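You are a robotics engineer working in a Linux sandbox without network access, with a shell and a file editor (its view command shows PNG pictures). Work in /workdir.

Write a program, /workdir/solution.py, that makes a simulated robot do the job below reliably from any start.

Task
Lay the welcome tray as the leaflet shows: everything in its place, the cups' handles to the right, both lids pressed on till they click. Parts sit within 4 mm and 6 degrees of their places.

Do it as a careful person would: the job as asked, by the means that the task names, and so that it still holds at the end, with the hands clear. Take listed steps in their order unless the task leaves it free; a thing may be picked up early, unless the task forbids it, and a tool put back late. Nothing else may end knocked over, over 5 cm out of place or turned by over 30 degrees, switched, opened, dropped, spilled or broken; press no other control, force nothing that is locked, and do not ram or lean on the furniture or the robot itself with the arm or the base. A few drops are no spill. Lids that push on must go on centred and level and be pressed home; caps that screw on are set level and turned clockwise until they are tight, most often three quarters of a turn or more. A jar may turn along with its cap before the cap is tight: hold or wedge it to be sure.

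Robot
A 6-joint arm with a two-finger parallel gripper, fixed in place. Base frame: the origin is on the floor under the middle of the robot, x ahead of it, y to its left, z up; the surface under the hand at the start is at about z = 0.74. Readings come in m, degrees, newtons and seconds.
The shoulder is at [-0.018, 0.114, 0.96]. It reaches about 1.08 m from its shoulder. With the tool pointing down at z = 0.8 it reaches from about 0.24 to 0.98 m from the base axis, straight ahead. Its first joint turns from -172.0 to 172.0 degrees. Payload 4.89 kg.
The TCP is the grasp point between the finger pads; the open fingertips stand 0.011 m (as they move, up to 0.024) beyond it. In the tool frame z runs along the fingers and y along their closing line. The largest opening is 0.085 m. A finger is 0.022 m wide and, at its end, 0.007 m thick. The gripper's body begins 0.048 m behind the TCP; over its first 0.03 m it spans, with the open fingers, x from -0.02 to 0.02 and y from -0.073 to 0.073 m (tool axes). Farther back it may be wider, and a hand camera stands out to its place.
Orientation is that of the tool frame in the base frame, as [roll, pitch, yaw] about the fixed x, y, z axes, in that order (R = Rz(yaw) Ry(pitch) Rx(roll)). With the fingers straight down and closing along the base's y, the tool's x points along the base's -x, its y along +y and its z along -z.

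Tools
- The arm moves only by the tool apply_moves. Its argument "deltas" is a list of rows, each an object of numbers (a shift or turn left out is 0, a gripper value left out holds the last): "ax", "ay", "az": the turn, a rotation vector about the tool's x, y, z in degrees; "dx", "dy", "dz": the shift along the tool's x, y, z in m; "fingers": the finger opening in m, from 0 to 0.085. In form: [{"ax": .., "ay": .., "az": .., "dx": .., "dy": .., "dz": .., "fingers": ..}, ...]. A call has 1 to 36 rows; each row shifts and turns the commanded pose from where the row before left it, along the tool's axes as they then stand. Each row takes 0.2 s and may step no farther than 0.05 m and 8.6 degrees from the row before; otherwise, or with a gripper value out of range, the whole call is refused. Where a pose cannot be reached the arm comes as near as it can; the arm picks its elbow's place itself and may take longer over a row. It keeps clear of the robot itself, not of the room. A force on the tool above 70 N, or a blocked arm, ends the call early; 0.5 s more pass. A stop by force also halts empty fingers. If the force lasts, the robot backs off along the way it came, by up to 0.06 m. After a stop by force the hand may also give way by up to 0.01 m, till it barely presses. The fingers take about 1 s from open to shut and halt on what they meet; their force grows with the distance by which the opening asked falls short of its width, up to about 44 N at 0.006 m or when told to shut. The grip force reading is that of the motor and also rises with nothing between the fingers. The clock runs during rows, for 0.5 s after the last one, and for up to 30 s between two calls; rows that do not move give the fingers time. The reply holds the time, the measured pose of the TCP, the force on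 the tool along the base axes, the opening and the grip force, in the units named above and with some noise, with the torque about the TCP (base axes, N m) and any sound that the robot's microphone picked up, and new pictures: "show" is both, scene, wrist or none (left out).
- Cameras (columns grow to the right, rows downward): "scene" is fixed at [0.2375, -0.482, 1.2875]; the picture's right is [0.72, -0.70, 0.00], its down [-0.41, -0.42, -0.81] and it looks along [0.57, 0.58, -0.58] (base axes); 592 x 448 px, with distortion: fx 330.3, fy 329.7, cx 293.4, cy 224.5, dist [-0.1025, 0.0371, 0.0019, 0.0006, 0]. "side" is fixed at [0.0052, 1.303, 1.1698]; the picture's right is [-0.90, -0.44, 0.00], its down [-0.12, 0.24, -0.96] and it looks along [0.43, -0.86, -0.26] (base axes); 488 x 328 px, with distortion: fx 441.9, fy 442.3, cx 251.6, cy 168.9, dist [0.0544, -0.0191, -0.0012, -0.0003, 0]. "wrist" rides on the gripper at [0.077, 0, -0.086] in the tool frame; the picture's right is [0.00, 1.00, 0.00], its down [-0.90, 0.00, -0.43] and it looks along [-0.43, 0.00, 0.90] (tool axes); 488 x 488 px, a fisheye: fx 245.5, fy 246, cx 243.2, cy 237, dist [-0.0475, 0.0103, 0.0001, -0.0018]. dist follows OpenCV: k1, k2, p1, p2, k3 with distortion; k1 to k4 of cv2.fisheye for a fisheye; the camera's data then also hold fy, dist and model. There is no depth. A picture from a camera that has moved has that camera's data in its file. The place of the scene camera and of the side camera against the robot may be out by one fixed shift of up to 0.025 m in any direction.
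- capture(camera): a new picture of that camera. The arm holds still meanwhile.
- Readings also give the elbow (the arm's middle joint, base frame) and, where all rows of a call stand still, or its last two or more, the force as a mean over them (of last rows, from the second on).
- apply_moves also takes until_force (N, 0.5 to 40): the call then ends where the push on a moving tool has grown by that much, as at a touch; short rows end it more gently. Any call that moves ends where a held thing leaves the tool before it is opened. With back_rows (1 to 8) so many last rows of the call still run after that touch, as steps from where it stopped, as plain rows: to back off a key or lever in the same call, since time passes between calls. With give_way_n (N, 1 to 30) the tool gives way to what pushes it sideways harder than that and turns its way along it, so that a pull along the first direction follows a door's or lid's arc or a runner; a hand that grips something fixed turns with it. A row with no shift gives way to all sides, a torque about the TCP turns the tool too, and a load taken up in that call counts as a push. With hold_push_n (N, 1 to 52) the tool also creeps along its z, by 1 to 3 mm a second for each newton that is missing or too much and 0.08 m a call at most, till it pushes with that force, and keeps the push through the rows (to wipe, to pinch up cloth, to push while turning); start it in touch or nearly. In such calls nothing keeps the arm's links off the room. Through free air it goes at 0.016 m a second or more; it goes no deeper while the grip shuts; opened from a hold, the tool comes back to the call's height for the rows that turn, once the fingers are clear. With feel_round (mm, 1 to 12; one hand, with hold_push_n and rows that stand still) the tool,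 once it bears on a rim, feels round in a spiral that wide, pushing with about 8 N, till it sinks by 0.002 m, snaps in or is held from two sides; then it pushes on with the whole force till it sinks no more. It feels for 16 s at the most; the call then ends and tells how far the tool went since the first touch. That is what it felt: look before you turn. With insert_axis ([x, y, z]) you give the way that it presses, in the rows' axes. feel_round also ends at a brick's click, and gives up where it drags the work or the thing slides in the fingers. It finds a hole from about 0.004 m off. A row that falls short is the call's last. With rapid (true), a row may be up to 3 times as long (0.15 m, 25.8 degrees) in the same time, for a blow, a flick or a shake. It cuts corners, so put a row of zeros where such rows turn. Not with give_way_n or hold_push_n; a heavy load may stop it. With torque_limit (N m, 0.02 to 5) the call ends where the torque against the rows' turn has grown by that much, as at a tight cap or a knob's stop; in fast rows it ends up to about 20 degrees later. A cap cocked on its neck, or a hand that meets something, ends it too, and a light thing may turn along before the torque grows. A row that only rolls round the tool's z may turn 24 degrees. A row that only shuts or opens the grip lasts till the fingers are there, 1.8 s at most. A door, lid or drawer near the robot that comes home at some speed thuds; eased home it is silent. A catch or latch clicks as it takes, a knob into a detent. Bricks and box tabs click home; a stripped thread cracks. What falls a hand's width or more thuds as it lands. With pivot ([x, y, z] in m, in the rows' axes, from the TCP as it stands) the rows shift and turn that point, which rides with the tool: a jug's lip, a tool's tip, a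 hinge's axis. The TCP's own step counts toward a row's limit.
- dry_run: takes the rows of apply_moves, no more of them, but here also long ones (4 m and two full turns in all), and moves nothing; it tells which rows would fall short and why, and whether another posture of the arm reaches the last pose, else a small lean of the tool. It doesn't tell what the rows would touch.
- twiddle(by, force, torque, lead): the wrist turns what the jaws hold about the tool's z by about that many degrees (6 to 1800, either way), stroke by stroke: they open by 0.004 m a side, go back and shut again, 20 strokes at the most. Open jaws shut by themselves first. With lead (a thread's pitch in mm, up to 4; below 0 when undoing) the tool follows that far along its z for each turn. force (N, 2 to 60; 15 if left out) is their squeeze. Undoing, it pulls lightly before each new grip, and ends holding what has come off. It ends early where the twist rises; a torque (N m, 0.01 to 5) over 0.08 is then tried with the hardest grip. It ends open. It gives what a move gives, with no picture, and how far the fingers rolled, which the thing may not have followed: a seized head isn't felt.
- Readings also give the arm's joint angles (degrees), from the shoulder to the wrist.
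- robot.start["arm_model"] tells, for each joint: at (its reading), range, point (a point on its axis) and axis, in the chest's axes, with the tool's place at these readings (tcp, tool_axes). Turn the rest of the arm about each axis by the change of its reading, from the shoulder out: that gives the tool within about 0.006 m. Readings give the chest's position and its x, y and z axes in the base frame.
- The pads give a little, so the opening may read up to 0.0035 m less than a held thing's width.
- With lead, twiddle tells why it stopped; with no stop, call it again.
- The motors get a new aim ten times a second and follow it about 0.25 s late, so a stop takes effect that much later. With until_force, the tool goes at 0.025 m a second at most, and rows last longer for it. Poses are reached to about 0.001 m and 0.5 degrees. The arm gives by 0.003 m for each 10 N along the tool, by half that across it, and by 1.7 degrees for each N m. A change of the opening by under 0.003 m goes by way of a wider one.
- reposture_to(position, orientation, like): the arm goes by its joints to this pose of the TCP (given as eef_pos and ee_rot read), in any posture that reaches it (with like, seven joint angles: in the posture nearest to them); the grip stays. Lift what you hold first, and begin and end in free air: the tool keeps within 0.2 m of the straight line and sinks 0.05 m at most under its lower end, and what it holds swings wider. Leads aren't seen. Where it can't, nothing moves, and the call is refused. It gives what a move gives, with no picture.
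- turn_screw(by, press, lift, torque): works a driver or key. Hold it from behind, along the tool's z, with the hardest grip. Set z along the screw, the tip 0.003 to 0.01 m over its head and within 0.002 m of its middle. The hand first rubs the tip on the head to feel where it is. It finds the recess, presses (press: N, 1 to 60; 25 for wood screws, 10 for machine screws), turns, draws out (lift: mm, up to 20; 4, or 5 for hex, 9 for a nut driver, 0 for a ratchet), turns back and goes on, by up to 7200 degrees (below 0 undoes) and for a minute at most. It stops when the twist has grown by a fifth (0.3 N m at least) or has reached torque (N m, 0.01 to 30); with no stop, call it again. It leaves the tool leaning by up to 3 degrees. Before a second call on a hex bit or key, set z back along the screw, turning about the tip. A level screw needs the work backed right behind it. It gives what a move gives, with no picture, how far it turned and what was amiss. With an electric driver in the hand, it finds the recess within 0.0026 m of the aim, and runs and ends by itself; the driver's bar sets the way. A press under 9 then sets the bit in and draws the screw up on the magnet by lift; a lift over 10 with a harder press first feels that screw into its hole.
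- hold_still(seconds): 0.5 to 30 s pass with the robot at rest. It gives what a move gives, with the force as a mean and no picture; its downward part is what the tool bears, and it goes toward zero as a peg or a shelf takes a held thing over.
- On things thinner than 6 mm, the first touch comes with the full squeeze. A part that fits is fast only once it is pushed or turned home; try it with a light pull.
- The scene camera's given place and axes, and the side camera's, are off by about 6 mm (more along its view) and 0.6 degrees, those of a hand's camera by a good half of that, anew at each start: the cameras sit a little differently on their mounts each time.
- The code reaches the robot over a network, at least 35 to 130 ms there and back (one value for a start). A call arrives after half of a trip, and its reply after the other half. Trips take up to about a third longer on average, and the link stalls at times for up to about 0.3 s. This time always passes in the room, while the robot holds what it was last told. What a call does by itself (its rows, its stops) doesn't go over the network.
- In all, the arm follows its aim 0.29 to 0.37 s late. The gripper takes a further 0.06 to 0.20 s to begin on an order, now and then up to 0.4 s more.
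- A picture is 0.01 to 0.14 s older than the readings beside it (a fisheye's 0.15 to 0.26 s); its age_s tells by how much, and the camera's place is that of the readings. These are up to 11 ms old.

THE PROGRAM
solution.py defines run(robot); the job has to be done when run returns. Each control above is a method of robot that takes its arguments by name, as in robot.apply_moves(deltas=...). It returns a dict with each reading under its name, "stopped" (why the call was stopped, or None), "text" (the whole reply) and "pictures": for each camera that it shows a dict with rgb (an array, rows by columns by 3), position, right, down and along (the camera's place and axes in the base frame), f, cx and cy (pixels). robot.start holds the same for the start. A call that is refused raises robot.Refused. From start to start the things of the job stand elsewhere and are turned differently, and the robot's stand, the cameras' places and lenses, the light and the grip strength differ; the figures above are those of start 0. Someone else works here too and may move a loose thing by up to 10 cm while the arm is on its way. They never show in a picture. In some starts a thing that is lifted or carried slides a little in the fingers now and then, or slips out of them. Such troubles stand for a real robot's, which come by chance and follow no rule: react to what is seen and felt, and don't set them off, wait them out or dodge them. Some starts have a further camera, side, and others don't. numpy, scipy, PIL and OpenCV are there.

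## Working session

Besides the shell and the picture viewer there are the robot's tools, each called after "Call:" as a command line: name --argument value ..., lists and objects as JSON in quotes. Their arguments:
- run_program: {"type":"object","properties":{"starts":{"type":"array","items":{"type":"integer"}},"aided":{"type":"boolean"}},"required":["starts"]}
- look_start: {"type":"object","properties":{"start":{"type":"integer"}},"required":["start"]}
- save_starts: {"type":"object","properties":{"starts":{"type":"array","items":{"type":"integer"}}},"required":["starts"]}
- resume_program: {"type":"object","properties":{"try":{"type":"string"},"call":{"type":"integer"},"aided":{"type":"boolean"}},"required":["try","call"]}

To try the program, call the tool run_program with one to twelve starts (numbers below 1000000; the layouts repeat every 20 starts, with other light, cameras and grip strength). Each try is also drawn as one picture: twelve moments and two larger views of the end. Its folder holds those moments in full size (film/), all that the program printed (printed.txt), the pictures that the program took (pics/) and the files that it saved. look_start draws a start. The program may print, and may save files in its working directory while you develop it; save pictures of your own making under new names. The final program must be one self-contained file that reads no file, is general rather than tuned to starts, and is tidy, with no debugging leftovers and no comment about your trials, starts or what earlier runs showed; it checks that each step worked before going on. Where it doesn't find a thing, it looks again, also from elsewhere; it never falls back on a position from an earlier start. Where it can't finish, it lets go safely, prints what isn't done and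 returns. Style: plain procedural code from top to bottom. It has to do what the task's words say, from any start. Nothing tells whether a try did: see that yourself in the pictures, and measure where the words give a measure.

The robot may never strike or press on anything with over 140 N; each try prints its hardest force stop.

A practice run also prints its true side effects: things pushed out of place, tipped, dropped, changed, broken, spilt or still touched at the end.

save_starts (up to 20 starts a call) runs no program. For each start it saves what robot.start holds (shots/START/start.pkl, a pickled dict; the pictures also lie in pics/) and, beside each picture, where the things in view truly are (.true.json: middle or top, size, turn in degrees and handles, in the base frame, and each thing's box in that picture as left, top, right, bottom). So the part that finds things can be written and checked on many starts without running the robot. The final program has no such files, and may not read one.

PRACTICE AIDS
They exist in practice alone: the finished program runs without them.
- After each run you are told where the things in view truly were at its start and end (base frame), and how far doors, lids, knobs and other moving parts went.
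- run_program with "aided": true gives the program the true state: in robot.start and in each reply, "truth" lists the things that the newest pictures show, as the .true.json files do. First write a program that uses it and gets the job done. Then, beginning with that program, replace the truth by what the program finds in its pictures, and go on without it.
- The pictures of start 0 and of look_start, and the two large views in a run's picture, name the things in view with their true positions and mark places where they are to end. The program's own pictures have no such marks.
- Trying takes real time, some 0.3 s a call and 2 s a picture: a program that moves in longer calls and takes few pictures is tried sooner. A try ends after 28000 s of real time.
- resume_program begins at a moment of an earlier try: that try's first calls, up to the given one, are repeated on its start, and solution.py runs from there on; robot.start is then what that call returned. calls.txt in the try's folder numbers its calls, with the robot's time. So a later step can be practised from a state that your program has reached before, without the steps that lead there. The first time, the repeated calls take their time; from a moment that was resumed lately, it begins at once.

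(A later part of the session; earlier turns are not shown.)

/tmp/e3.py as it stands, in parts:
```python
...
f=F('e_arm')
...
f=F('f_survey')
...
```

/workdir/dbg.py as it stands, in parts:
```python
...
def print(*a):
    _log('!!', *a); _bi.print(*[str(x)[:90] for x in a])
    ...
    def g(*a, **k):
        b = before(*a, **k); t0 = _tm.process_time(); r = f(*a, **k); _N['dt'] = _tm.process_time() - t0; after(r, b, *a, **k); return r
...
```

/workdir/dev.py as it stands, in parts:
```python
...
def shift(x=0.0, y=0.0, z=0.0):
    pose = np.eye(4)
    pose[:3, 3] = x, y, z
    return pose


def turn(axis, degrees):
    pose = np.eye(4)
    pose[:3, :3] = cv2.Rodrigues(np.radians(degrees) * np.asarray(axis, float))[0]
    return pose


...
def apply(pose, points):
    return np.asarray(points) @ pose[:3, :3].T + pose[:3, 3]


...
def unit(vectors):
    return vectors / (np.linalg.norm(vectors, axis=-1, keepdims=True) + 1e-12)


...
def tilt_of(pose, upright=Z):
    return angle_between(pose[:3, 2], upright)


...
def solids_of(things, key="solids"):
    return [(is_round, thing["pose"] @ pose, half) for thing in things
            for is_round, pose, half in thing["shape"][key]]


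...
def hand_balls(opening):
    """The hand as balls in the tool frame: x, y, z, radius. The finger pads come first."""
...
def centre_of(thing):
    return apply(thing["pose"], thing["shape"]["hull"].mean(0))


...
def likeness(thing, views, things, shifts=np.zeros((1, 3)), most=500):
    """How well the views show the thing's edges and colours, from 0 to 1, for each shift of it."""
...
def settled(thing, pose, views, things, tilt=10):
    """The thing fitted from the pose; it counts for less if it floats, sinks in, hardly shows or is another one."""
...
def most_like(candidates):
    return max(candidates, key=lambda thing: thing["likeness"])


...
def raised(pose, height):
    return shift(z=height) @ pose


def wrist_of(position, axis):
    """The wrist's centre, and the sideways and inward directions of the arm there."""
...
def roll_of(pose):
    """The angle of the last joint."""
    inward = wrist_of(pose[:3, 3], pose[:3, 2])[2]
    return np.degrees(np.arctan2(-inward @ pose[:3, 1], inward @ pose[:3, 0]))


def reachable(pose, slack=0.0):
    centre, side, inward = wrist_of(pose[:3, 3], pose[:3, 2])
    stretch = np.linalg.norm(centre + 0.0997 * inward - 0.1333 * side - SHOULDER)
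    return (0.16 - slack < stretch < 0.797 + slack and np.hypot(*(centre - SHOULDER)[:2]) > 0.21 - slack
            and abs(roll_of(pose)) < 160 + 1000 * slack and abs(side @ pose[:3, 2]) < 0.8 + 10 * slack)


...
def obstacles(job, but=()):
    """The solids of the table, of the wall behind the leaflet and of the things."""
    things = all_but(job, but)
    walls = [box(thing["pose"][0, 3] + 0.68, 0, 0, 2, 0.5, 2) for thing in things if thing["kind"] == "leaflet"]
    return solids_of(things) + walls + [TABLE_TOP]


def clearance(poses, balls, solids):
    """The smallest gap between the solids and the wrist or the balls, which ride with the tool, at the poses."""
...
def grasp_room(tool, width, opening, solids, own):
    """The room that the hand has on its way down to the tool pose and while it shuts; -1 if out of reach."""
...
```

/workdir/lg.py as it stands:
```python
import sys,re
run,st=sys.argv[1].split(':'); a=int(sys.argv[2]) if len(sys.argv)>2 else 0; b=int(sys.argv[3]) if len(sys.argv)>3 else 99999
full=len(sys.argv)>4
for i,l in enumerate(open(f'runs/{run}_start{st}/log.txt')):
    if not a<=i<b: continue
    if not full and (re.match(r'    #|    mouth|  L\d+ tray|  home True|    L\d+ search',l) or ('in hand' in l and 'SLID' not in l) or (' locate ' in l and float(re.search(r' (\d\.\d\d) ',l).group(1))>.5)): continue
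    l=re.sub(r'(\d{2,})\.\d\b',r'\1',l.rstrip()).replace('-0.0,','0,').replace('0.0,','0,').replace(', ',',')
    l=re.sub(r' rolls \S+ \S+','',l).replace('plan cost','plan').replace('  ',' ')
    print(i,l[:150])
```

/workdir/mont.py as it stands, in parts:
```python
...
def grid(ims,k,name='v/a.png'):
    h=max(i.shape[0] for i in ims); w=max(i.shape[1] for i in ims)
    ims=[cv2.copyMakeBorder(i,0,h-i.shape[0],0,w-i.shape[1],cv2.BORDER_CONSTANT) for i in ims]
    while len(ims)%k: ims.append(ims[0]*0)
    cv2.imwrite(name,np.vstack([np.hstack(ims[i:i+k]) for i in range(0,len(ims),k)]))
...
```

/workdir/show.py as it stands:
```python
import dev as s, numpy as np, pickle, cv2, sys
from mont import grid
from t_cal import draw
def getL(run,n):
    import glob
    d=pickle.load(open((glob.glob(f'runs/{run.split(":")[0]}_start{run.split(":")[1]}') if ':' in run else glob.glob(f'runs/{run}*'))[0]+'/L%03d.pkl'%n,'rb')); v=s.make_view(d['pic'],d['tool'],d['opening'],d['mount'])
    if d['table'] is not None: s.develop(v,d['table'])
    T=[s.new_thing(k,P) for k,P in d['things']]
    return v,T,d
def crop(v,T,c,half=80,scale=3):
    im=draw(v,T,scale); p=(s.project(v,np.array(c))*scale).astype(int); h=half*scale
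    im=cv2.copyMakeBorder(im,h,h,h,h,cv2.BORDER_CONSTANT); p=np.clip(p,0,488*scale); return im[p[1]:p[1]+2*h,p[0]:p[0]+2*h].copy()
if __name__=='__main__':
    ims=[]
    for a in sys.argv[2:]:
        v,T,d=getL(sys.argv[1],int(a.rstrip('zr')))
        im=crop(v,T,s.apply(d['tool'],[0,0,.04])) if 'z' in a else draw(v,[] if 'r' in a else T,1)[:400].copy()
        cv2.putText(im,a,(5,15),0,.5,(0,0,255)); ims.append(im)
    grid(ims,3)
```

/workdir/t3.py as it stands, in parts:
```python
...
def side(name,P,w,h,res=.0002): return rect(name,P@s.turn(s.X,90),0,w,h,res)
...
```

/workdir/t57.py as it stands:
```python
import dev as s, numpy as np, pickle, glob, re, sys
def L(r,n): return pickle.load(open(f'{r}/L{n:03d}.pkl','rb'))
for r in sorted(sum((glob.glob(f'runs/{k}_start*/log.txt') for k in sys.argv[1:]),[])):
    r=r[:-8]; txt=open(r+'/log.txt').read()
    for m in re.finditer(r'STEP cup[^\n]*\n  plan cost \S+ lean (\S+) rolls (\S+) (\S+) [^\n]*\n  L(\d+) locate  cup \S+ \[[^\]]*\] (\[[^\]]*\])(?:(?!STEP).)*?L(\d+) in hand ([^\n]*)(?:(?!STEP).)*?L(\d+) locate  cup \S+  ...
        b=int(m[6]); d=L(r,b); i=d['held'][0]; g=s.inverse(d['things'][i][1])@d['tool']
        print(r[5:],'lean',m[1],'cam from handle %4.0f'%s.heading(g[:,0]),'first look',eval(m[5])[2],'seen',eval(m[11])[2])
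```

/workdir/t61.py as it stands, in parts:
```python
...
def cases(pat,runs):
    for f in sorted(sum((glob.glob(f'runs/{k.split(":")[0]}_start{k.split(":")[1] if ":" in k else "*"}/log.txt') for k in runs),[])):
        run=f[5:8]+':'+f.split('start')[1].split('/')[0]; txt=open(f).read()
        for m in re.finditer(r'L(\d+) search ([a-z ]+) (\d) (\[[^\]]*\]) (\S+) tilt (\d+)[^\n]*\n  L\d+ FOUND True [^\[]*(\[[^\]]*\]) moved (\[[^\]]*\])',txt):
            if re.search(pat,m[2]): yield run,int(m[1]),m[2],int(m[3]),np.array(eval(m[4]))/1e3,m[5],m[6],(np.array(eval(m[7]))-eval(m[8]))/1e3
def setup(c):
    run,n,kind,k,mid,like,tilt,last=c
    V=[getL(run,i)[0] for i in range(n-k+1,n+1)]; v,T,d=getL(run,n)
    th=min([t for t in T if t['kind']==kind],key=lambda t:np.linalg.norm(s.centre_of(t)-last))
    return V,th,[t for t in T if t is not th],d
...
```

View /workdir/v/a.png

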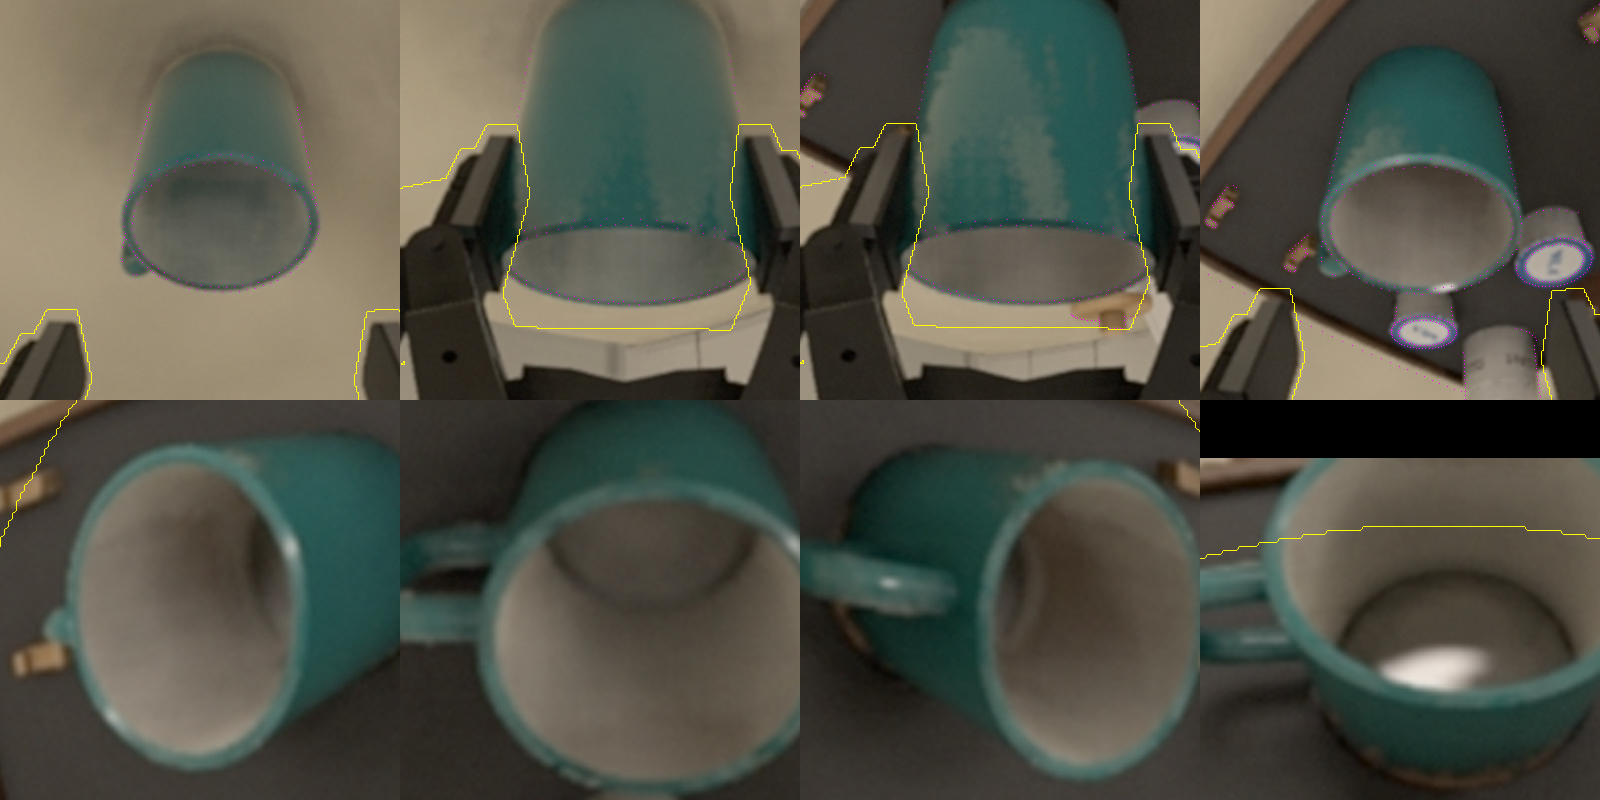

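```bash
cd /workdir && export OMP_NUM_THREADS=1 OPENBLAS_NUM_THREADS=1 && cat > t63.py <<'E'
from t61 import *
def work2(c):
    V,th,O,d=setup(c)
    try: T2=getL(c[0],c[1]+1)[1]
    except FileNotFoundError: return None
    i=[k for k,(kk,P) in enumerate(d['things']) if P is th['pose']][0]; P=T2[i]['pose']; f=dict(th,pose=P)
    if c[2] in('divider','spoon','rack'): return None
    H=f['shape']['hull'][:,2].max()
    a=s.settled(th,P,V,O); b=s.most_like(s.settled(th,P@s.shift(z=H)@s.turn(ax,180),V,O) for ax in (s.X,s.Y))
    return c[2],'tilt %3.0f'%s.tilt_of(P),'%.2f flipped %.2f margin %.2f'%(a['likeness'],b['likeness'],a['likeness']-b['likeness']),c[0],c[1]
if __name__=='__main__':
    for r in sorted(x for x in mp.Pool(2).map(work2,list(cases(sys.argv[1],sys.argv[2:]))) if x): print(*r)
E
python3 t63.py 'cup|canister|pack|lid|milk' 020 021 022
cat > t64.py <<'E'
from show import *
v,T,d=getL('022:43',83); held=T[d['held'][0]]; tool=d['tool']; held['pose']=s.raised(held['pose'],-.036)
job=dict(things=T,held=None)
for t in T:
    if np.linalg.norm(t['pose'][:2,3]-T[0]['pose'][:2,3])<.2: t['base']=T[0]
for z in (.779,.82,.875,.94,1.0,1.05):
    p=s.raised(tool,z-tool[2,3]); c,side,inw=s.wrist_of(p[:3,3],p[:3,2])
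    print(z,s.reachable(p),s.reachable(p,.008),'stretch %.3f'%np.linalg.norm(c+.0997*inw-.1333*side-s.SHOULDER),'roll %.0f'%s.roll_of(p),'side %.2f'%(side@p[:3,2]),'clear %.3f'%s.clearance([p],s.hand_balls(.085),s.obstacles(job)),p[:3,2].round(2))
print(T[1]['kind'],T[1]['pose'][:3,3])
E
python3 t64.py
```

```text
coffee canister tilt   0 0.78 flipped 0.74 margin 0.03 020:7 101
coffee canister tilt   0 0.78 flipped 0.74 margin 0.04 020:17 63
coffee canister tilt   0 0.78 flipped 0.74 margin 0.04 020:18 103
coffee canister tilt   0 0.80 flipped 0.77 margin 0.03 022:34 46
coffee canister tilt  89 0.77 flipped 0.77 margin 0.01 020:17 56
coffee canister tilt  89 0.78 flipped 0.78 margin 0.00 020:18 82
coffee canister tilt  90 0.78 flipped 0.76 margin 0.02 020:18 96
coffee canister tilt  90 0.78 flipped 0.77 margin 0.01 020:18 75
coffee canister tilt 179 0.77 flipped 0.71 margin 0.06 020:18 89
cup tilt   0 0.68 flipped 0.61 margin 0.08 020:5 155
cup tilt   0 0.69 flipped 0.61 margin 0.09 022:39 103
cup tilt   0 0.73 flipped 0.64 margin 0.08 020:16 151
cup tilt   0 0.74 flipped 0.64 margin 0.11 020:9 97
cup tilt   0 0.74 flipped 0.64 margin 0.11 022:41 150
cup tilt   0 0.75 flipped 0.66 margin 0.09 022:41 127
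cup tilt   0 0.76 flipped 0.64 margin 0.12 020:19 123
cup tilt   0 0.78 flipped 0.65 margin 0.13 022:34 89
cup tilt   0 0.78 flipped 0.66 margin 0.12 020:16 87
cup tilt   0 0.79 flipped 0.64 margin 0.15 020:19 134
cup tilt   0 0.79 flipped 0.67 margin 0.13 020:10 178
cup tilt   0 0.80 flipped 0.68 margin 0.13 020:18 161
cup tilt  89 0.71 flipped 0.51 margin 0.20 022:41 119
cup tilt  89 0.71 flipped 0.53 margin 0.18 022:41 143
cup tilt  89 0.74 flipped 0.64 margin 0.10 020:5 148
cup tilt  89 0.77 flipped 0.51 margin 0.26 020:16 144
cup tilt  90 0.73 flipped 0.49 margin 0.24 022:39 95
cup tilt  90 0.75 flipped 0.60 margin 0.15 020:19 116
cup tilt  90 0.77 flipped 0.40 margin 0.37 020:5 141
cup tilt 179 0.66 flipped 0.59 margin 0.07 022:43 80
cup tilt 180 0.68 flipped 0.63 margin 0.05 022:39 88
cup tilt 180 0.68 flipped 0.64 margin 0.04 022:41 112
cup tilt 180 0.68 flipped 0.64 margin 0.04 022:41 135
green pack tilt   0 0.84 flipped 0.77 margin 0.07 022:36 37
green pack tilt   0 0.87 flipped 0.79 margin 0.08 022:35 24
green pack tilt   0 0.88 flipped 0.79 margin 0.09 020:18 60
lid tilt   0 0.80 flipped 0.52 margin 0.28 020:16 113
lid tilt   0 0.81 flipped 0.58 margin 0.23 022:32 61
lid tilt   0 0.81 flipped 0.62 margin 0.19 020:12 86
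lid tilt   0 0.82 flipped 0.57 margin 0.26 021:20 53
lid tilt   0 0.82 flipped 0.59 margin 0.24 020:12 97
milk tilt   0 0.85 flipped 0.51 margin 0.35 020:12 115
milk tilt   0 0.87 flipped 0.50 margin 0.37 020:10 159
milk tilt   0 0.87 flipped 0.54 margin 0.33 022:39 64
milk tilt   0 0.89 flipped 0.52 margin 0.37 020:12 126
milk tilt   0 0.91 flipped 0.58 margin 0.33 020:18 131
milk tilt   0 0.92 flipped 0.51 margin 0.41 020:13 70
milk tilt   0 0.92 flipped 0.55 margin 0.37 020:7 123
milk tilt   0 0.92 flipped 0.57 margin 0.35 020:5 114
milk tilt   0 0.93 flipped 0.52 margin 0.41 020:18 146
red pack tilt   0 0.87 flipped 0.81 margin 0.06 022:36 109
red pack tilt   0 0.89 flipped 0.80 margin 0.09 020:9 41
red pack tilt   0 0.90 flipped 0.81 margin 0.08 020:5 74
sugar canister tilt   0 0.80 flipped 0.76 margin 0.04 020:16 98
sugar canister tilt   0 0.81 flipped 0.78 margin 0.04 020:17 74
sugar canister tilt   0 0.82 flipped 0.79 margin 0.03 022:35 68
sugar canister tilt  89 0.79 flipped 0.78 margin 0.01 020:10 133
sugar canister tilt  89 0.80 flipped 0.78 margin 0.01 020:10 77
sugar canister tilt  89 0.80 flipped 0.79 margin 0.01 020:10 105
sugar canister tilt  89 0.81 flipped 0.79 margin 0.01 020:16 91
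sugar canister tilt  89 0.81 flipped 0.80 margin 0.01 020:10 119
sugar canister tilt  90 0.80 flipped 0.80 margin 0.01 020:10 91
sugar canister tilt 179 0.79 flipped 0.69 margin 0.10 020:10 84
sugar canister tilt 179 0.79 flipped 0.70 margin 0.10 020:10 140
sugar canister tilt 179 0.80 flipped 0.69 margin 0.10 020:10 112
sugar canister tilt 179 0.80 flipped 0.71 margin 0.10 020:10 126
sugar canister tilt 179 0.81 flipped 0.71 margin 0.09 020:10 98
yellow pack tilt   0 0.82 flipped 0.80 margin 0.02 020:5 24
yellow pack tilt   0 0.85 flipped 0.80 margin 0.04 022:38 43
yellow pack tilt   0 0.87 flipped 0.84 margin 0.03 022:36 52
0.779 True True stretch 0.784 roll -5 side -0.08 clear 0.012 [-0.71  0.   -0.71]
0.82 True True stretch 0.788 roll -5 side -0.08 clear 0.026 [-0.71  0.   -0.71]
0.875 True True stretch 0.797 roll -5 side -0.08 clear 0.072 [-0.71  0.   -0.71]
0.94 False False stretch 0.812 roll -5 side -0.08 clear 0.105 [-0.71  0.   -0.71]
1.0 False False stretch 0.830 roll -5 side -0.08 clear 0.136 [-0.71  0.   -0.71]
1.05 False False stretch 0.849 roll -5 side -0.08 clear 0.136 [-0.71  0.   -0.71]
leaflet [ 0.9378427  -0.29591006  0.74      ]
```

```bash
cd /workdir && python3 t57.py 022 | sort -k7 -n; for s in 39 41; do grep -n -B12 "search cup 4.*tilt 180" runs/022_start$s/log.txt | grep -v "    #\|mouth\|tray 0" | cut -c1-150; done
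```

```text
022_start33 lean 0>0 cam from handle -165 first look 0.4 seen 0.3
022_start32 lean 0>0 cam from handle  -60 first look -0.1 seen 0.5
022_start36 lean 0>0 cam from handle  -60 first look 0.6 seen -0.0
022_start37 lean 0>0 cam from handle  -60 first look 0.1 seen -0.4
022_start39 lean 0>0 cam from handle  -60 first look 0.1 seen -0.1
022_start39 lean 0>0 cam from handle  -60 first look 1.0 seen -0.1
022_start41 lean 0>0 cam from handle  -60 first look 0.7 seen -0.5
022_start36 lean 0>0 cam from handle  -59 first look 0.2 seen 0.2
022_start38 lean 0>0 cam from handle  -46 first look 0.8 seen -0.5
022_start33 lean 0>0 cam from handle  -45 first look 0.6 seen -0.4
022_start41 lean 0>0 cam from handle  -45 first look 0.4 seen 1.0
022_start43 lean 23>22 cam from handle    0 first look 0.9 seen -0.3
022_start34 lean 0>0 cam from handle   45 first look -0.7 seen -2.2
022_start35 lean 0>0 cam from handle   45 first look 0.2 seen -2.8
022_start32 lean 0>0 cam from handle   46 first look 0.4 seen 0.2
022_start37 lean 0>0 cam from handle   46 first look -0.4 seen -0.4
022_start35 lean 0>0 cam from handle   60 first look -0.5 seen 0.1
022_start38 lean 0>0 cam from handle   60 first look -1.1 seen 0.4
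190-  inspect True [0.2, 0.2, 0.0] [0.0, -0.0, 0.0]
191-STEP cup #359 t652
192-  plan cost 0.4 lean 0>0 rolls 95 -35 tilt 0>0 at [0.0, 0.0, 59.0] w 0.059 open 0.075 from [654.3, -199.7, 740.0] 0s
193-  L81 locate  cup 0.73 [-0.7, 0.5, 0.0] [0.0, 0.0, 0.5] at [653.9, -200.5, 740.0]
196-  L83 in hand 0.59>0.59 
199-  home True off seat [-0.4, -0.9, 0.6]
201-  L84 locate  cup 0.70 [0.9, -0.8, 0.0] [0.0, 0.0, 7.1] at [500.8, 237.7, 748.0]
202:    L88 search cup 4 [501.8, 232.1] 0.68 tilt 180 [502.4, 232.0, 786.0] 22s
236-  inspect True [0.2, -0.5, 0.0] [0.0, -0.0, 1.0]
237-STEP cup #449 t848
238-  plan cost 0.2 lean 0>0 rolls 24 -46 tilt 0>0 at [0.0, 0.0, 59.0] w 0.059 open 0.075 from [736.6, -426.6, 740.0] 0s
239-  L105 locate  cup 0.78 [0.2, -0.3, 0.0] [0.0, 0.0, 0.8] at [736.5, -426.2, 740.0]
242-  L107 in hand 0.69>0.69 
245-  home True off seat [-0.4, 0.0, 0.2]
247-  L108 locate  cup 0.71 [-0.4, -0.4, 0.0] [0.0, 0.0, -3.5] at [507.2, 17.5, 748.0]
248:    L112 search cup 4 [507.0, 11.9] 0.68 tilt 180 [507.3, 11.8, 786.1] 23s
--
291-  L127 FOUND True cup tilt 0 [676.4, -267.2, 776.7] moved [1.2, 0.9, -2.0] 
292-STEP cup #537 t1052
293-  plan cost 0.2 lean 0>0 rolls -50 -46 tilt 0>0 at [0.0, 0.0, 59.0] w 0.059 open 0.075 from [677.8, -261.7, 740.0] 0s
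294-  L128 locate  cup 0.75 [-0.1, -0.2, 0.0] [0.0, 0.0, 0.5] at [677.6, -261.6, 740.0]
297-  L130 in hand 0.72>0.72 
300-  home True off seat [-0.4, -0.1, 0.7]
302-  L131 locate  cup 0.69 [0.9, -1.2, 0.0] [0.0, 0.0, -6.0] at [506.4, 16.2, 748.0]
303:    L135 search cup 4 [505.9, 10.6] 0.68 tilt 180 [505.8, 10.6, 786.1] 20s
```

```bash
cd /workdir && for s in 32 33 34 35 36 37 38; do echo == $s; python3 lg.py 022:$s | grep -v "STEP\|plan \|inspect True\|stock\|CHECK\|laid\|END"; done; echo == 41;  python3 lg.py 022:41 0 130 | grep -v "inspect True\|stock"
```

```text
== 32
17 !! divider: it is not in the fingers as it should be
20  L22 FOUND True divider tilt 0 [519,461,770] moved [0.2,-0.3,-0.1]
86  home False off seat [1.4,-1.3,8.4]
110 !! lid: the fingers missed it
114  L61 FOUND True lid tilt 0 [429,-49,749] moved [16,67,0.0]
220  home False off seat [0.1,-0.3,3.3]
244  L103 locate divider 0.46 [0,0,0.0] [0,0,0.0] at [721,213,752]
245  L103 locate divider 0.47 [0,0,0.0] [0,0,0.0] at [716,163,752]
== 33
4 !! rack: the fingers missed it
8  L21 FOUND True rack tilt 0 [540,475,753] moved [-43,52,0.0]
227  L94 locate divider 0.10 [0,0,0.0] [0,0,0.0] at [615,164,752]
228  L94 locate divider 0.46 [0.2,0.9,0.0] [0,0,0.6] at [614,113,752]
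== 34
20  home False off seat [0.2,-0.2,31]
77  L37 locate coffee canister 0.08 [0,0,0.0] [0,0,0.0] at [846,-142,740]
78 !! coffee canister: something has been moved
82  L46 FOUND True coffee canister tilt 0 [855,-221,770] moved [9.0,-78,-0.0]
197 !! cup: it slipped out of the fingers
200  L89 FOUND True cup tilt 0 [696,-97,776] moved [-8.9,32,-89]
217  L96 in hand 0.67>0.74 SLID [0.4,0.3,0.0] [2.7,0.1,-0.7]
229  L100 in hand 0.69>0.74 SLID [0.1,-1.7,0.7] [0.5,0,-0.2]
239  L102 locate divider 0.12 [0,0,0.0] [0,0,0.0] at [687,246,752]
240  L102 locate divider 0.27 [0,0,0.0] [0,0,0.0] at [683,196,752]
== 35
6  L14 in hand 0.67>0.81 SLID [0,0.1,-3.4] [0,-0.1,-0.0]
16  L16 locate green pack 0.02 [0,0,0.0] [0,0,0.0] at [515,430,740]
19  L24 FOUND True green pack tilt 0 [608,397,776] moved [92,-32,-0.0]
20 !! divider: something has been moved
28  home False off seat [-0.6,1.7,32]
42  home False off seat [0.6,-0.5,38]
46  home False off seat [-0.4,-0.1,6.9]
49  home False off seat [1.1,0.9,6.8]
52  home False off seat [0,-0.5,6.7]
55  home False off seat [-1.2,-0.7,6.9]
58  home False off seat [2.1,-0.2,6.8]
61  home False off seat [0.7,1.2,6.6]
64  home False off seat [-1.2,-1.4,6.7]
65 !! divider: it did not go in
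72  L40 FOUND True divider tilt 0 [600,-163,767] moved [0.2,-0.6,-2.0]
79  home False off seat [-0.1,0.8,31]
116  L56 in hand 0.77>0.82 SLID [-0.3,0.1,-2.0] [0.1,0.1,0.3]
140 !! sugar canister: it slipped out of the fingers
143  L68 FOUND True sugar canister tilt 0 [674,-109,770] moved [-3.1,-1.2,-91]
270 !! spoon: it slipped out of the fingers
274  L119 FOUND True spoon tilt 0 [523,-163,744] moved [-23,-112,-95]
288  L124 locate rack 0.40 [0,0,0.0] [0,0,0.0] at [469,81,748]
289  L124 locate divider 0.42 [0,0,0.0] [0,0,0.0] at [465,56,752]
290  L124 locate divider 0.46 [0,0,0.0] [0,0,0.0] at [472,105,752]
== 36
5 !! rack: the hand touched something
8  L17 FOUND True rack tilt 0 [652,487,753] moved [-1.5,56,0.0]
27  home False off seat [-0.5,0.2,32]
31  home False off seat [0.2,0,31]
34  home False off seat [0.4,0.9,31]
53  NO PLAN red pack 0s
54  ASIDE red pack #112
55  NO PLAN red pack 0s
56  ASIDE green pack #112
65  L37 FOUND True green pack tilt 0 [679,430,776] moved [0.8,0.4,-2.0]
67  NO PLAN red pack 0s
68  ASIDE red pack #139
69  NO PLAN red pack 0s
87 !! yellow pack: it slipped out of the fingers
91  L52 FOUND True yellow pack tilt 0 [704,530,776] moved [1.5,102,-99]
230  L99 in hand 0.56>0.61 SLID [0.4,0.1,-1.5] [-0.3,0.1,-0.7]
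252  L105 locate divider 0.45 [0,0,0.0] [0,0,0.0] at [689,209,752]
253  L105 locate divider 0.06 [0,0,0.0] [0,0,0.0] at [690,160,752]
270  L109 FOUND True red pack tilt 0 [875,425,776] moved [0,0.3,0.0]
285  L114 locate divider 0.45 [0,0,0.0] [0,0,0.0] at [691,208,752]
286  L114 locate divider 0.42 [0,0,0.0] [0,0,0.0] at [691,159,752]
== 37
174  L70 in hand 0.63>0.67 SLID [0,-0.1,0.1] [-0.2,0.3,-2.2]
198  L78 in hand 0.61>0.67 SLID [0.6,1.6,-0.6] [2.1,0.1,-1.1]
220  L84 locate divider 0.24 [0,0,0.0] [0,0,0.0] at [684,211,752]
221  L84 locate divider 0.28 [0,0,0.0] [0,0,0.0] at [685,162,752]
== 38
20  home False off seat [0,0.8,31]
24  home False off seat [0.2,-0.1,36]
27  home False off seat [-0.1,0,36]
74 !! yellow pack: it slipped out of the fingers
78  L43 FOUND True yellow pack tilt 0 [598,122,793] moved [60,57,-74]
110  home False off seat [0,-1.8,9.1]
243  L97 locate rack 0.37 [0,0,0.0] [0,0,0.0] at [537,17,748]
244  L97 locate divider 0.34 [0,0,0.0] [0,0,0.0] at [538,-8.9,752]
245  L97 locate divider 0.24 [0,0,0.0] [0,0,0.0] at [538,42,752]
250  L97 locate sugar canister 0.45 [0,0,0.0] [0,0,0.0] at [536,239,748]
252  L97 locate lid 0.47 [-0.6,0.1,0.0] [0,0,0.0] at [536,240,800]
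== 41
1 STEP rack #22 t48
2  plan 0.3 lean 0>0 tilt 0>0 at [0,0,41] w 0.058 open 0.074 from [604,407,740] 0s
13 STEP divider #42 t94
14  plan 0.0 lean 0>0 tilt 0>0 at [0,0,61] w 0.004 open 0.020 from [518,411,744] 0s
18 !! divider: it slipped out of the fingers
19 STEP divider #57 t118
22  L26 FOUND True divider tilt 89 [561,340,741] moved [-40,59,-109]
23  NO PLAN divider 0s
24  ASIDE divider #81
25  plan 8.2 lean 44>45 tilt 89>0 at [21,0,55] w 0.050 open 0.066 from [561,367,741] 2s
29 !! divider: the fingers missed it
30 CHECK #96 t197
33 STEP divider #98 t200
35  L33 FOUND True divider tilt 91 [560,344,741] moved [-0.5,3.8,-0.4]
36  NO PLAN divider 0s
37  ASIDE divider #107
38  plan 7.9 lean 44>45 tilt 91>180 at [21,0,-1.9] w 0.050 open 0.066 from [564,371,741] 2s
41 !! divider: the fingers missed it
42 STEP divider #122 t251
44  L39 FOUND True divider tilt 91 [589,301,741] moved [28,-43,0.2]
45  NO PLAN divider 0s
46  ASIDE divider #131
47  plan 8.1 lean 52>38 tilt 91>180 at [20,0,-4.8] w 0.050 open 0.066 from [593,328,741] 2s
56  L46 FOUND True divider tilt 180 [396,444,766] moved [0.1,-0.5,-2.2]
57 CHECK #162 t329
60 STEP divider #164 t340
61  plan 0.3 lean 0>0 tilt 180>180 at [0,0,-7.9] w 0.004 open 0.020 from [396,444,793] 0s
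71 STEP divider #184 t375
72  plan 0.0 lean 0>0 tilt 0>0 at [0,0,61] w 0.004 open 0.020 from [518,459,744] 0s
78  home False off seat [0.5,0.2,31]
82  home False off seat [0.4,0.2,31]
89 STEP red pack #212 t421
90  plan 1.2 lean 8>8 tilt 0>0 at [-1.1,0,64] w 0.042 open 0.058 from [834,431,740] 0s
101 STEP green pack #230 t454
102  plan 0.3 lean 0>0 tilt 0>0 at [0,0,64] w 0.042 open 0.058 from [757,365,740] 0s
113 STEP yellow pack #249 t489
114  plan 0.2 lean 0>0 tilt 0>0 at [0,0,64] w 0.042 open 0.058 from [638,564,740] 0s
125 STEP coffee canister #268 t526
126  plan 0.0 lean 0>0 tilt 0>0 at [0,0,49] w 0.048 open 0.064 from [590,-315,740] 0s
```

```bash
cd /workdir && export OMP_NUM_THREADS=1 OPENBLAS_NUM_THREADS=1 && cat > t56.py <<'E'
from show import *
ims=[]
for r,ns in (('022:39',(81,82,83,84)),('022:41',(105,106,107,108)),('022:41',(128,129,130,131))):
  for n in ns:
    v,T,d=getL(r,n)
    c=min([t for t in T if t['kind']=='cup'],key=lambda t:np.linalg.norm(t['pose'][:2,3]-d['tool'][:2,3]))
    im=crop(v,[c],s.apply(c['pose'],[0.025,0,.05]),100,3); ims.append(cv2.resize(im,(380,380),interpolation=cv2.INTER_AREA))
grid(ims,4)
E
python3 t56.py; python3 lg.py 022:41 25 56 f | grep -v "search\|locate"
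```

```text
25  plan 8.2 lean 44>45 tilt 89>0 at [21,0,55] w 0.050 open 0.066 from [561,367,741] 2s
27   #90 t186 [0.5616,0.3116,0.7608] F [0.8,-0.6,1.3] op 0.0662 0.5 | touch
28   #92 t188 [0.5617,0.3094,0.7643] F [-0.3,-0.4,1.0] op 0.0399 0.4 | stopped in row 2: the held thing left the tool; the commanded pose is now the meas
29 !! divider: the fingers missed it
30 CHECK #96 t197
31  L29 tray 0.81 [0.1,0.4,-0.0] [0,0,-0.0]
33 STEP divider #98 t200
35  L33 FOUND True divider tilt 91 [560,344,741] moved [-0.5,3.8,-0.4]
36  NO PLAN divider 0s
37  ASIDE divider #107
38  plan 7.9 lean 44>45 tilt 91>180 at [21,0,-1.9] w 0.050 open 0.066 from [564,371,741] 2s
40   #116 t240 [0.5651,0.3729,0.76] F [0.1,-0.3,1.1] op 0.0661 0.0 | touch
41 !! divider: the fingers missed it
42 STEP divider #122 t251
44  L39 FOUND True divider tilt 91 [589,301,741] moved [28,-43,0.2]
45  NO PLAN divider 0s
46  ASIDE divider #131
47  plan 8.1 lean 52>38 tilt 91>180 at [20,0,-4.8] w 0.050 open 0.066 from [593,328,741] 2s
49   #140 t291 [0.5937,0.3324,0.7594] F [0.1,0,0.9] op 0.0665 0.2 | touch
50   #142 t295 [0.5933,0.3355,0.762] F [0,0.1,-0.1] op 0.0499 20 |
51  L42 in hand 0.72>0.72
52   mouth True [0.4,0.4,1.6]
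53   #151 t312 [0.3828,0.4316,0.8011] F [-0.1,0.4,1.1] op 0.0499 20 | touch
54  home True off seat [0.7,0.8,-1.8]
```

View /workdir/v/a.png

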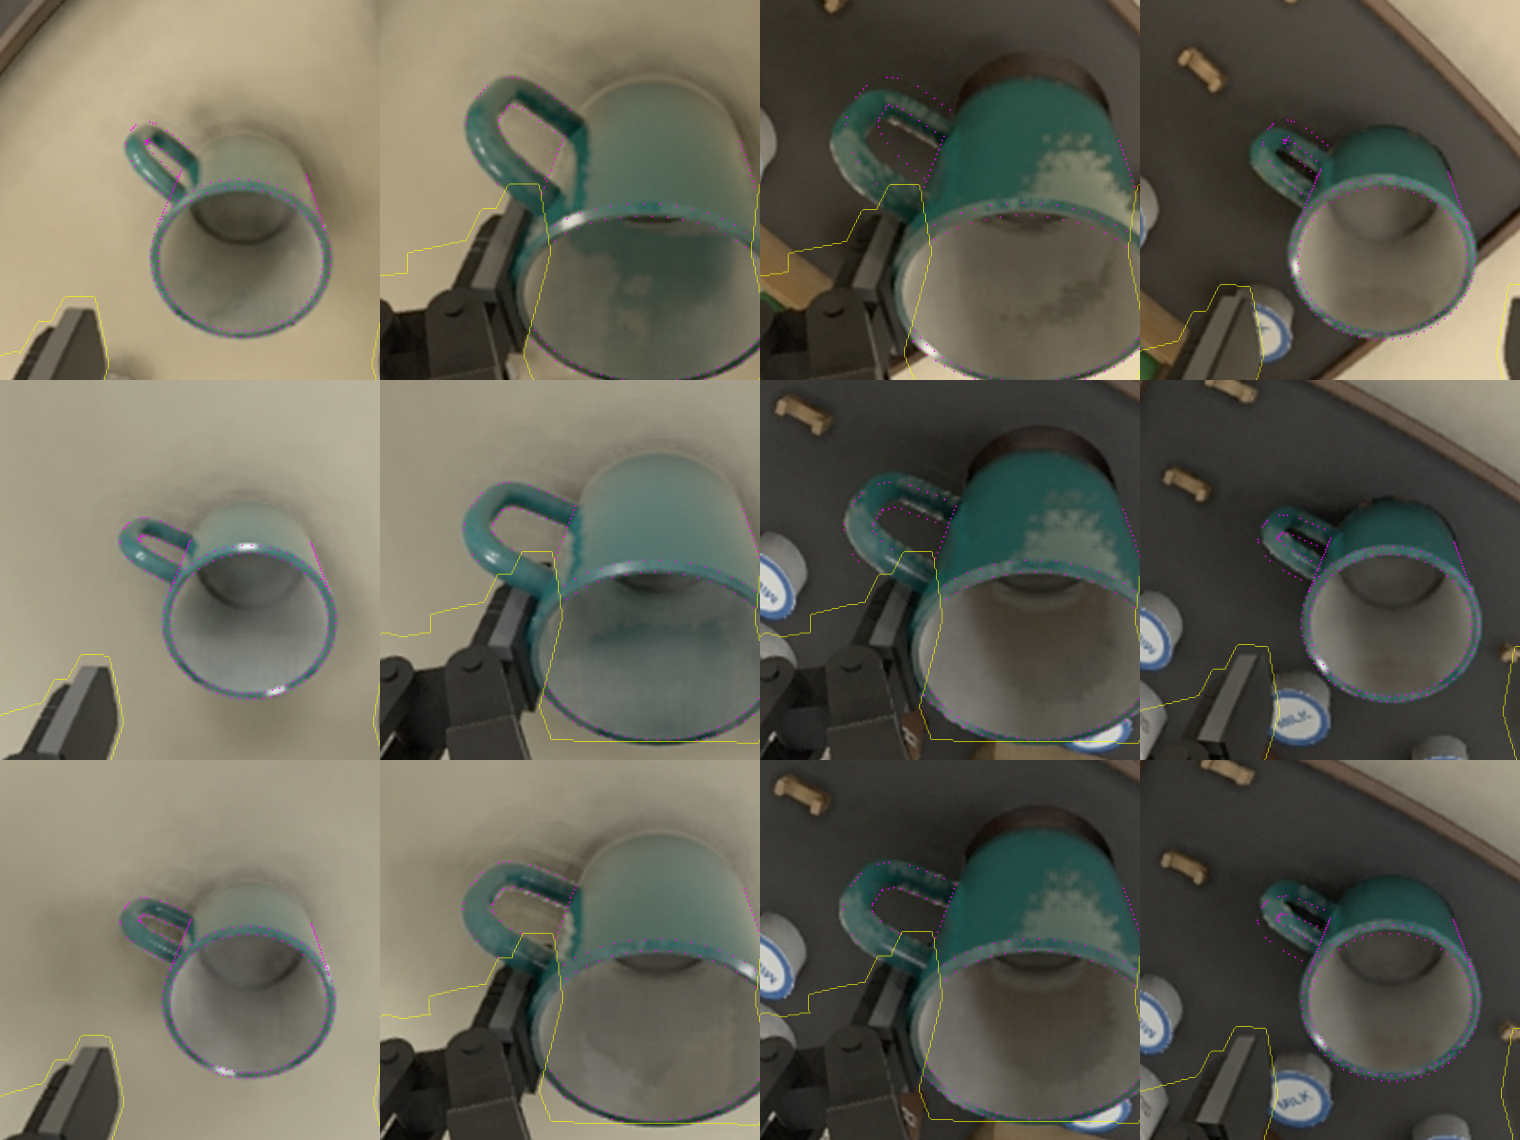

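```bash
cd /workdir && export OMP_NUM_THREADS=1 OPENBLAS_NUM_THREADS=1 && python3 lg.py 022:36 8 58 | grep -v "home False"; python3 lg.py 022:36 268 282; cat > t56.py <<'E'
from show import *
ims=[]
for r,n,k,h in (('022:32',17,'divider',66),('022:32',18,'divider',66),('022:32',24,'divider',66),('022:39',92,'cup',66),('022:39',93,'cup',66),('022:39',94,'cup',66),('022:39',95,'cup',66),('022:39',97,'cup',66)):
    v,T,d=getL(r,n)
    c=min([t for t in T if t['kind']==k],key=lambda t:np.linalg.norm(t['pose'][:2,3]-d['tool'][:2,3])-(s.tilt_of(t['pose'])>40))
    ims.append(crop(v,[c],s.centre_of(c),h,3))
    if k=='divider':
        sh=np.outer(np.arange(-0.076, 0.077, 0.002), s.unit(np.cross(d["tool"][:3, 1], s.Z))); O=[t for t in T if t is not c]
        sc=np.array([s.likeness(dict(c,pose=s.shift(*b)@c['pose']),[v],O)[0] for b in sh]); print(n,d['opening'],sc[38].round(2),sc.max().round(2),sh[sc.argmax()])
grid(ims,4)
v,T,d=getL('022:36',37)
for t in T:
    if np.linalg.norm(t['pose'][:2,3]-T[0]['pose'][:2,3])<.17 and t is not T[0]: t['base']=T[0]
job=dict(things=T,held=None); rack=[t for t in T if t['kind']=='rack'][0]; t=[t for t in T if t['kind']=='red pack'][0]
sol=s.obstacles(job,[t]); own=s.solids_of([t])
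print([(x['kind'],(x['pose'][:2,3]*1000).round().tolist()) for x in T if 'pack' in x['kind'] or x['kind']=='leaflet'])
for one in t['shape']['holds']:
    tool=t['pose']@one['grasp']
    if s.tilt_of(tool,-s.Z)<62:
        r=max(s.grasp_room(tool,one['width'],one['width']+g,sol,own) for g in (.005,.009,.016))
        if r>-1:
            G=[rack['pose']@s.shift(-.05,0,.004)@w for w in t['shape']['twins']]
            print('%.0f'%s.tilt_of(tool,-s.Z),'%.0f'%s.roll_of(tool),one['cost'],round(r*1000,1),[round(1000*s.grasp_room(g@one['grasp'],.042,.051,sol,s.solids_of([dict(t,pose=g)]))) for g in G])
E
python3 t56.py
```

```text
8  L17 FOUND True rack tilt 0 [652,487,753] moved [-1.5,56,0.0]
9  plan 0.5 lean 0>0 tilt 0>0 at [0,0,41] w 0.058 open 0.074 from [652,487,740] 0s
19  inspect True [-0.2,-0.5,-0.0] [0,0,0.3]
20 STEP divider #61 t132
21  plan 0.0 lean 0>0 tilt 0>0 at [0,0,61] w 0.004 open 0.020 from [518,461,744] 0s
40  inspect True [0.4,1.1,-0.0] [0,0,-0.5]
41 STEP divider #92 t180
42  plan 0.0 lean 0>0 tilt 0>0 at [0,0,61] w 0.004 open 0.020 from [518,509,744] 0s
51  inspect True [-0.4,0,-0.0] [0,0,-0.5]
52 STEP red pack #112 t214
53  NO PLAN red pack 0s
54  ASIDE red pack #112
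55  NO PLAN red pack 0s
56  ASIDE green pack #112
57  plan 0.0 lean 0>0 tilt 0>0 at [0,0,64] w 0.042 open 0.058 from [785,400,740] 0s
268 STEP red pack #457 t813
270  L109 FOUND True red pack tilt 0 [875,425,776] moved [0,0.3,0.0]
271  plan 3.6 lean 15>15 tilt 0>0 at [-2.2,0,64] w 0.042 open 0.051 from [875,425,740] 0s
281  inspect True [-0.5,1.1,0.0] [0,0,-0.1]
17 0.0039 0.56 0.59 [-0.03999123  0.0008377  -0.        ]
18 0.0125 0.62 0.68 [-3.99999391e-03  6.98131346e-06 -0.00000000e+00]
24 0.004 0.58 0.63 [-0.03797685  0.00132618 -0.        ]
[('leaflet', [878.0, 140.0]), ('red pack', [876.0, 426.0]), ('green pack', [678.0, 430.0]), ('yellow pack', [707.0, 589.0])]
60 -4 0.0 -38.3 [4, -5, -1000, -1000]
53 -5 0.0 -8.9 [4, -5, -2, -1000]
45 -6 0.0 -2.3 [4, -5, 4, -1000]
38 -6 0.0 -0.9 [4, -5, 4, -1000]
30 -7 0.0 -0.1 [4, -5, 4, -1000]
23 -7 0.0 0.1 [4, -5, 4, -1000]
15 -7 0.0 0.9 [4, -5, 4, -1000]
60 -4 0.3 -50.8 [-5, -13, -1000, -1000]
53 -5 0.3 -26.5 [-5, -6, -18, -1000]
45 -6 0.3 -6.1 [-5, -5, -5, -1000]
38 -6 0.3 -5.5 [-5, -5, -5, -1000]
30 -7 0.3 -4.3 [-5, -5, -5, -1000]
```

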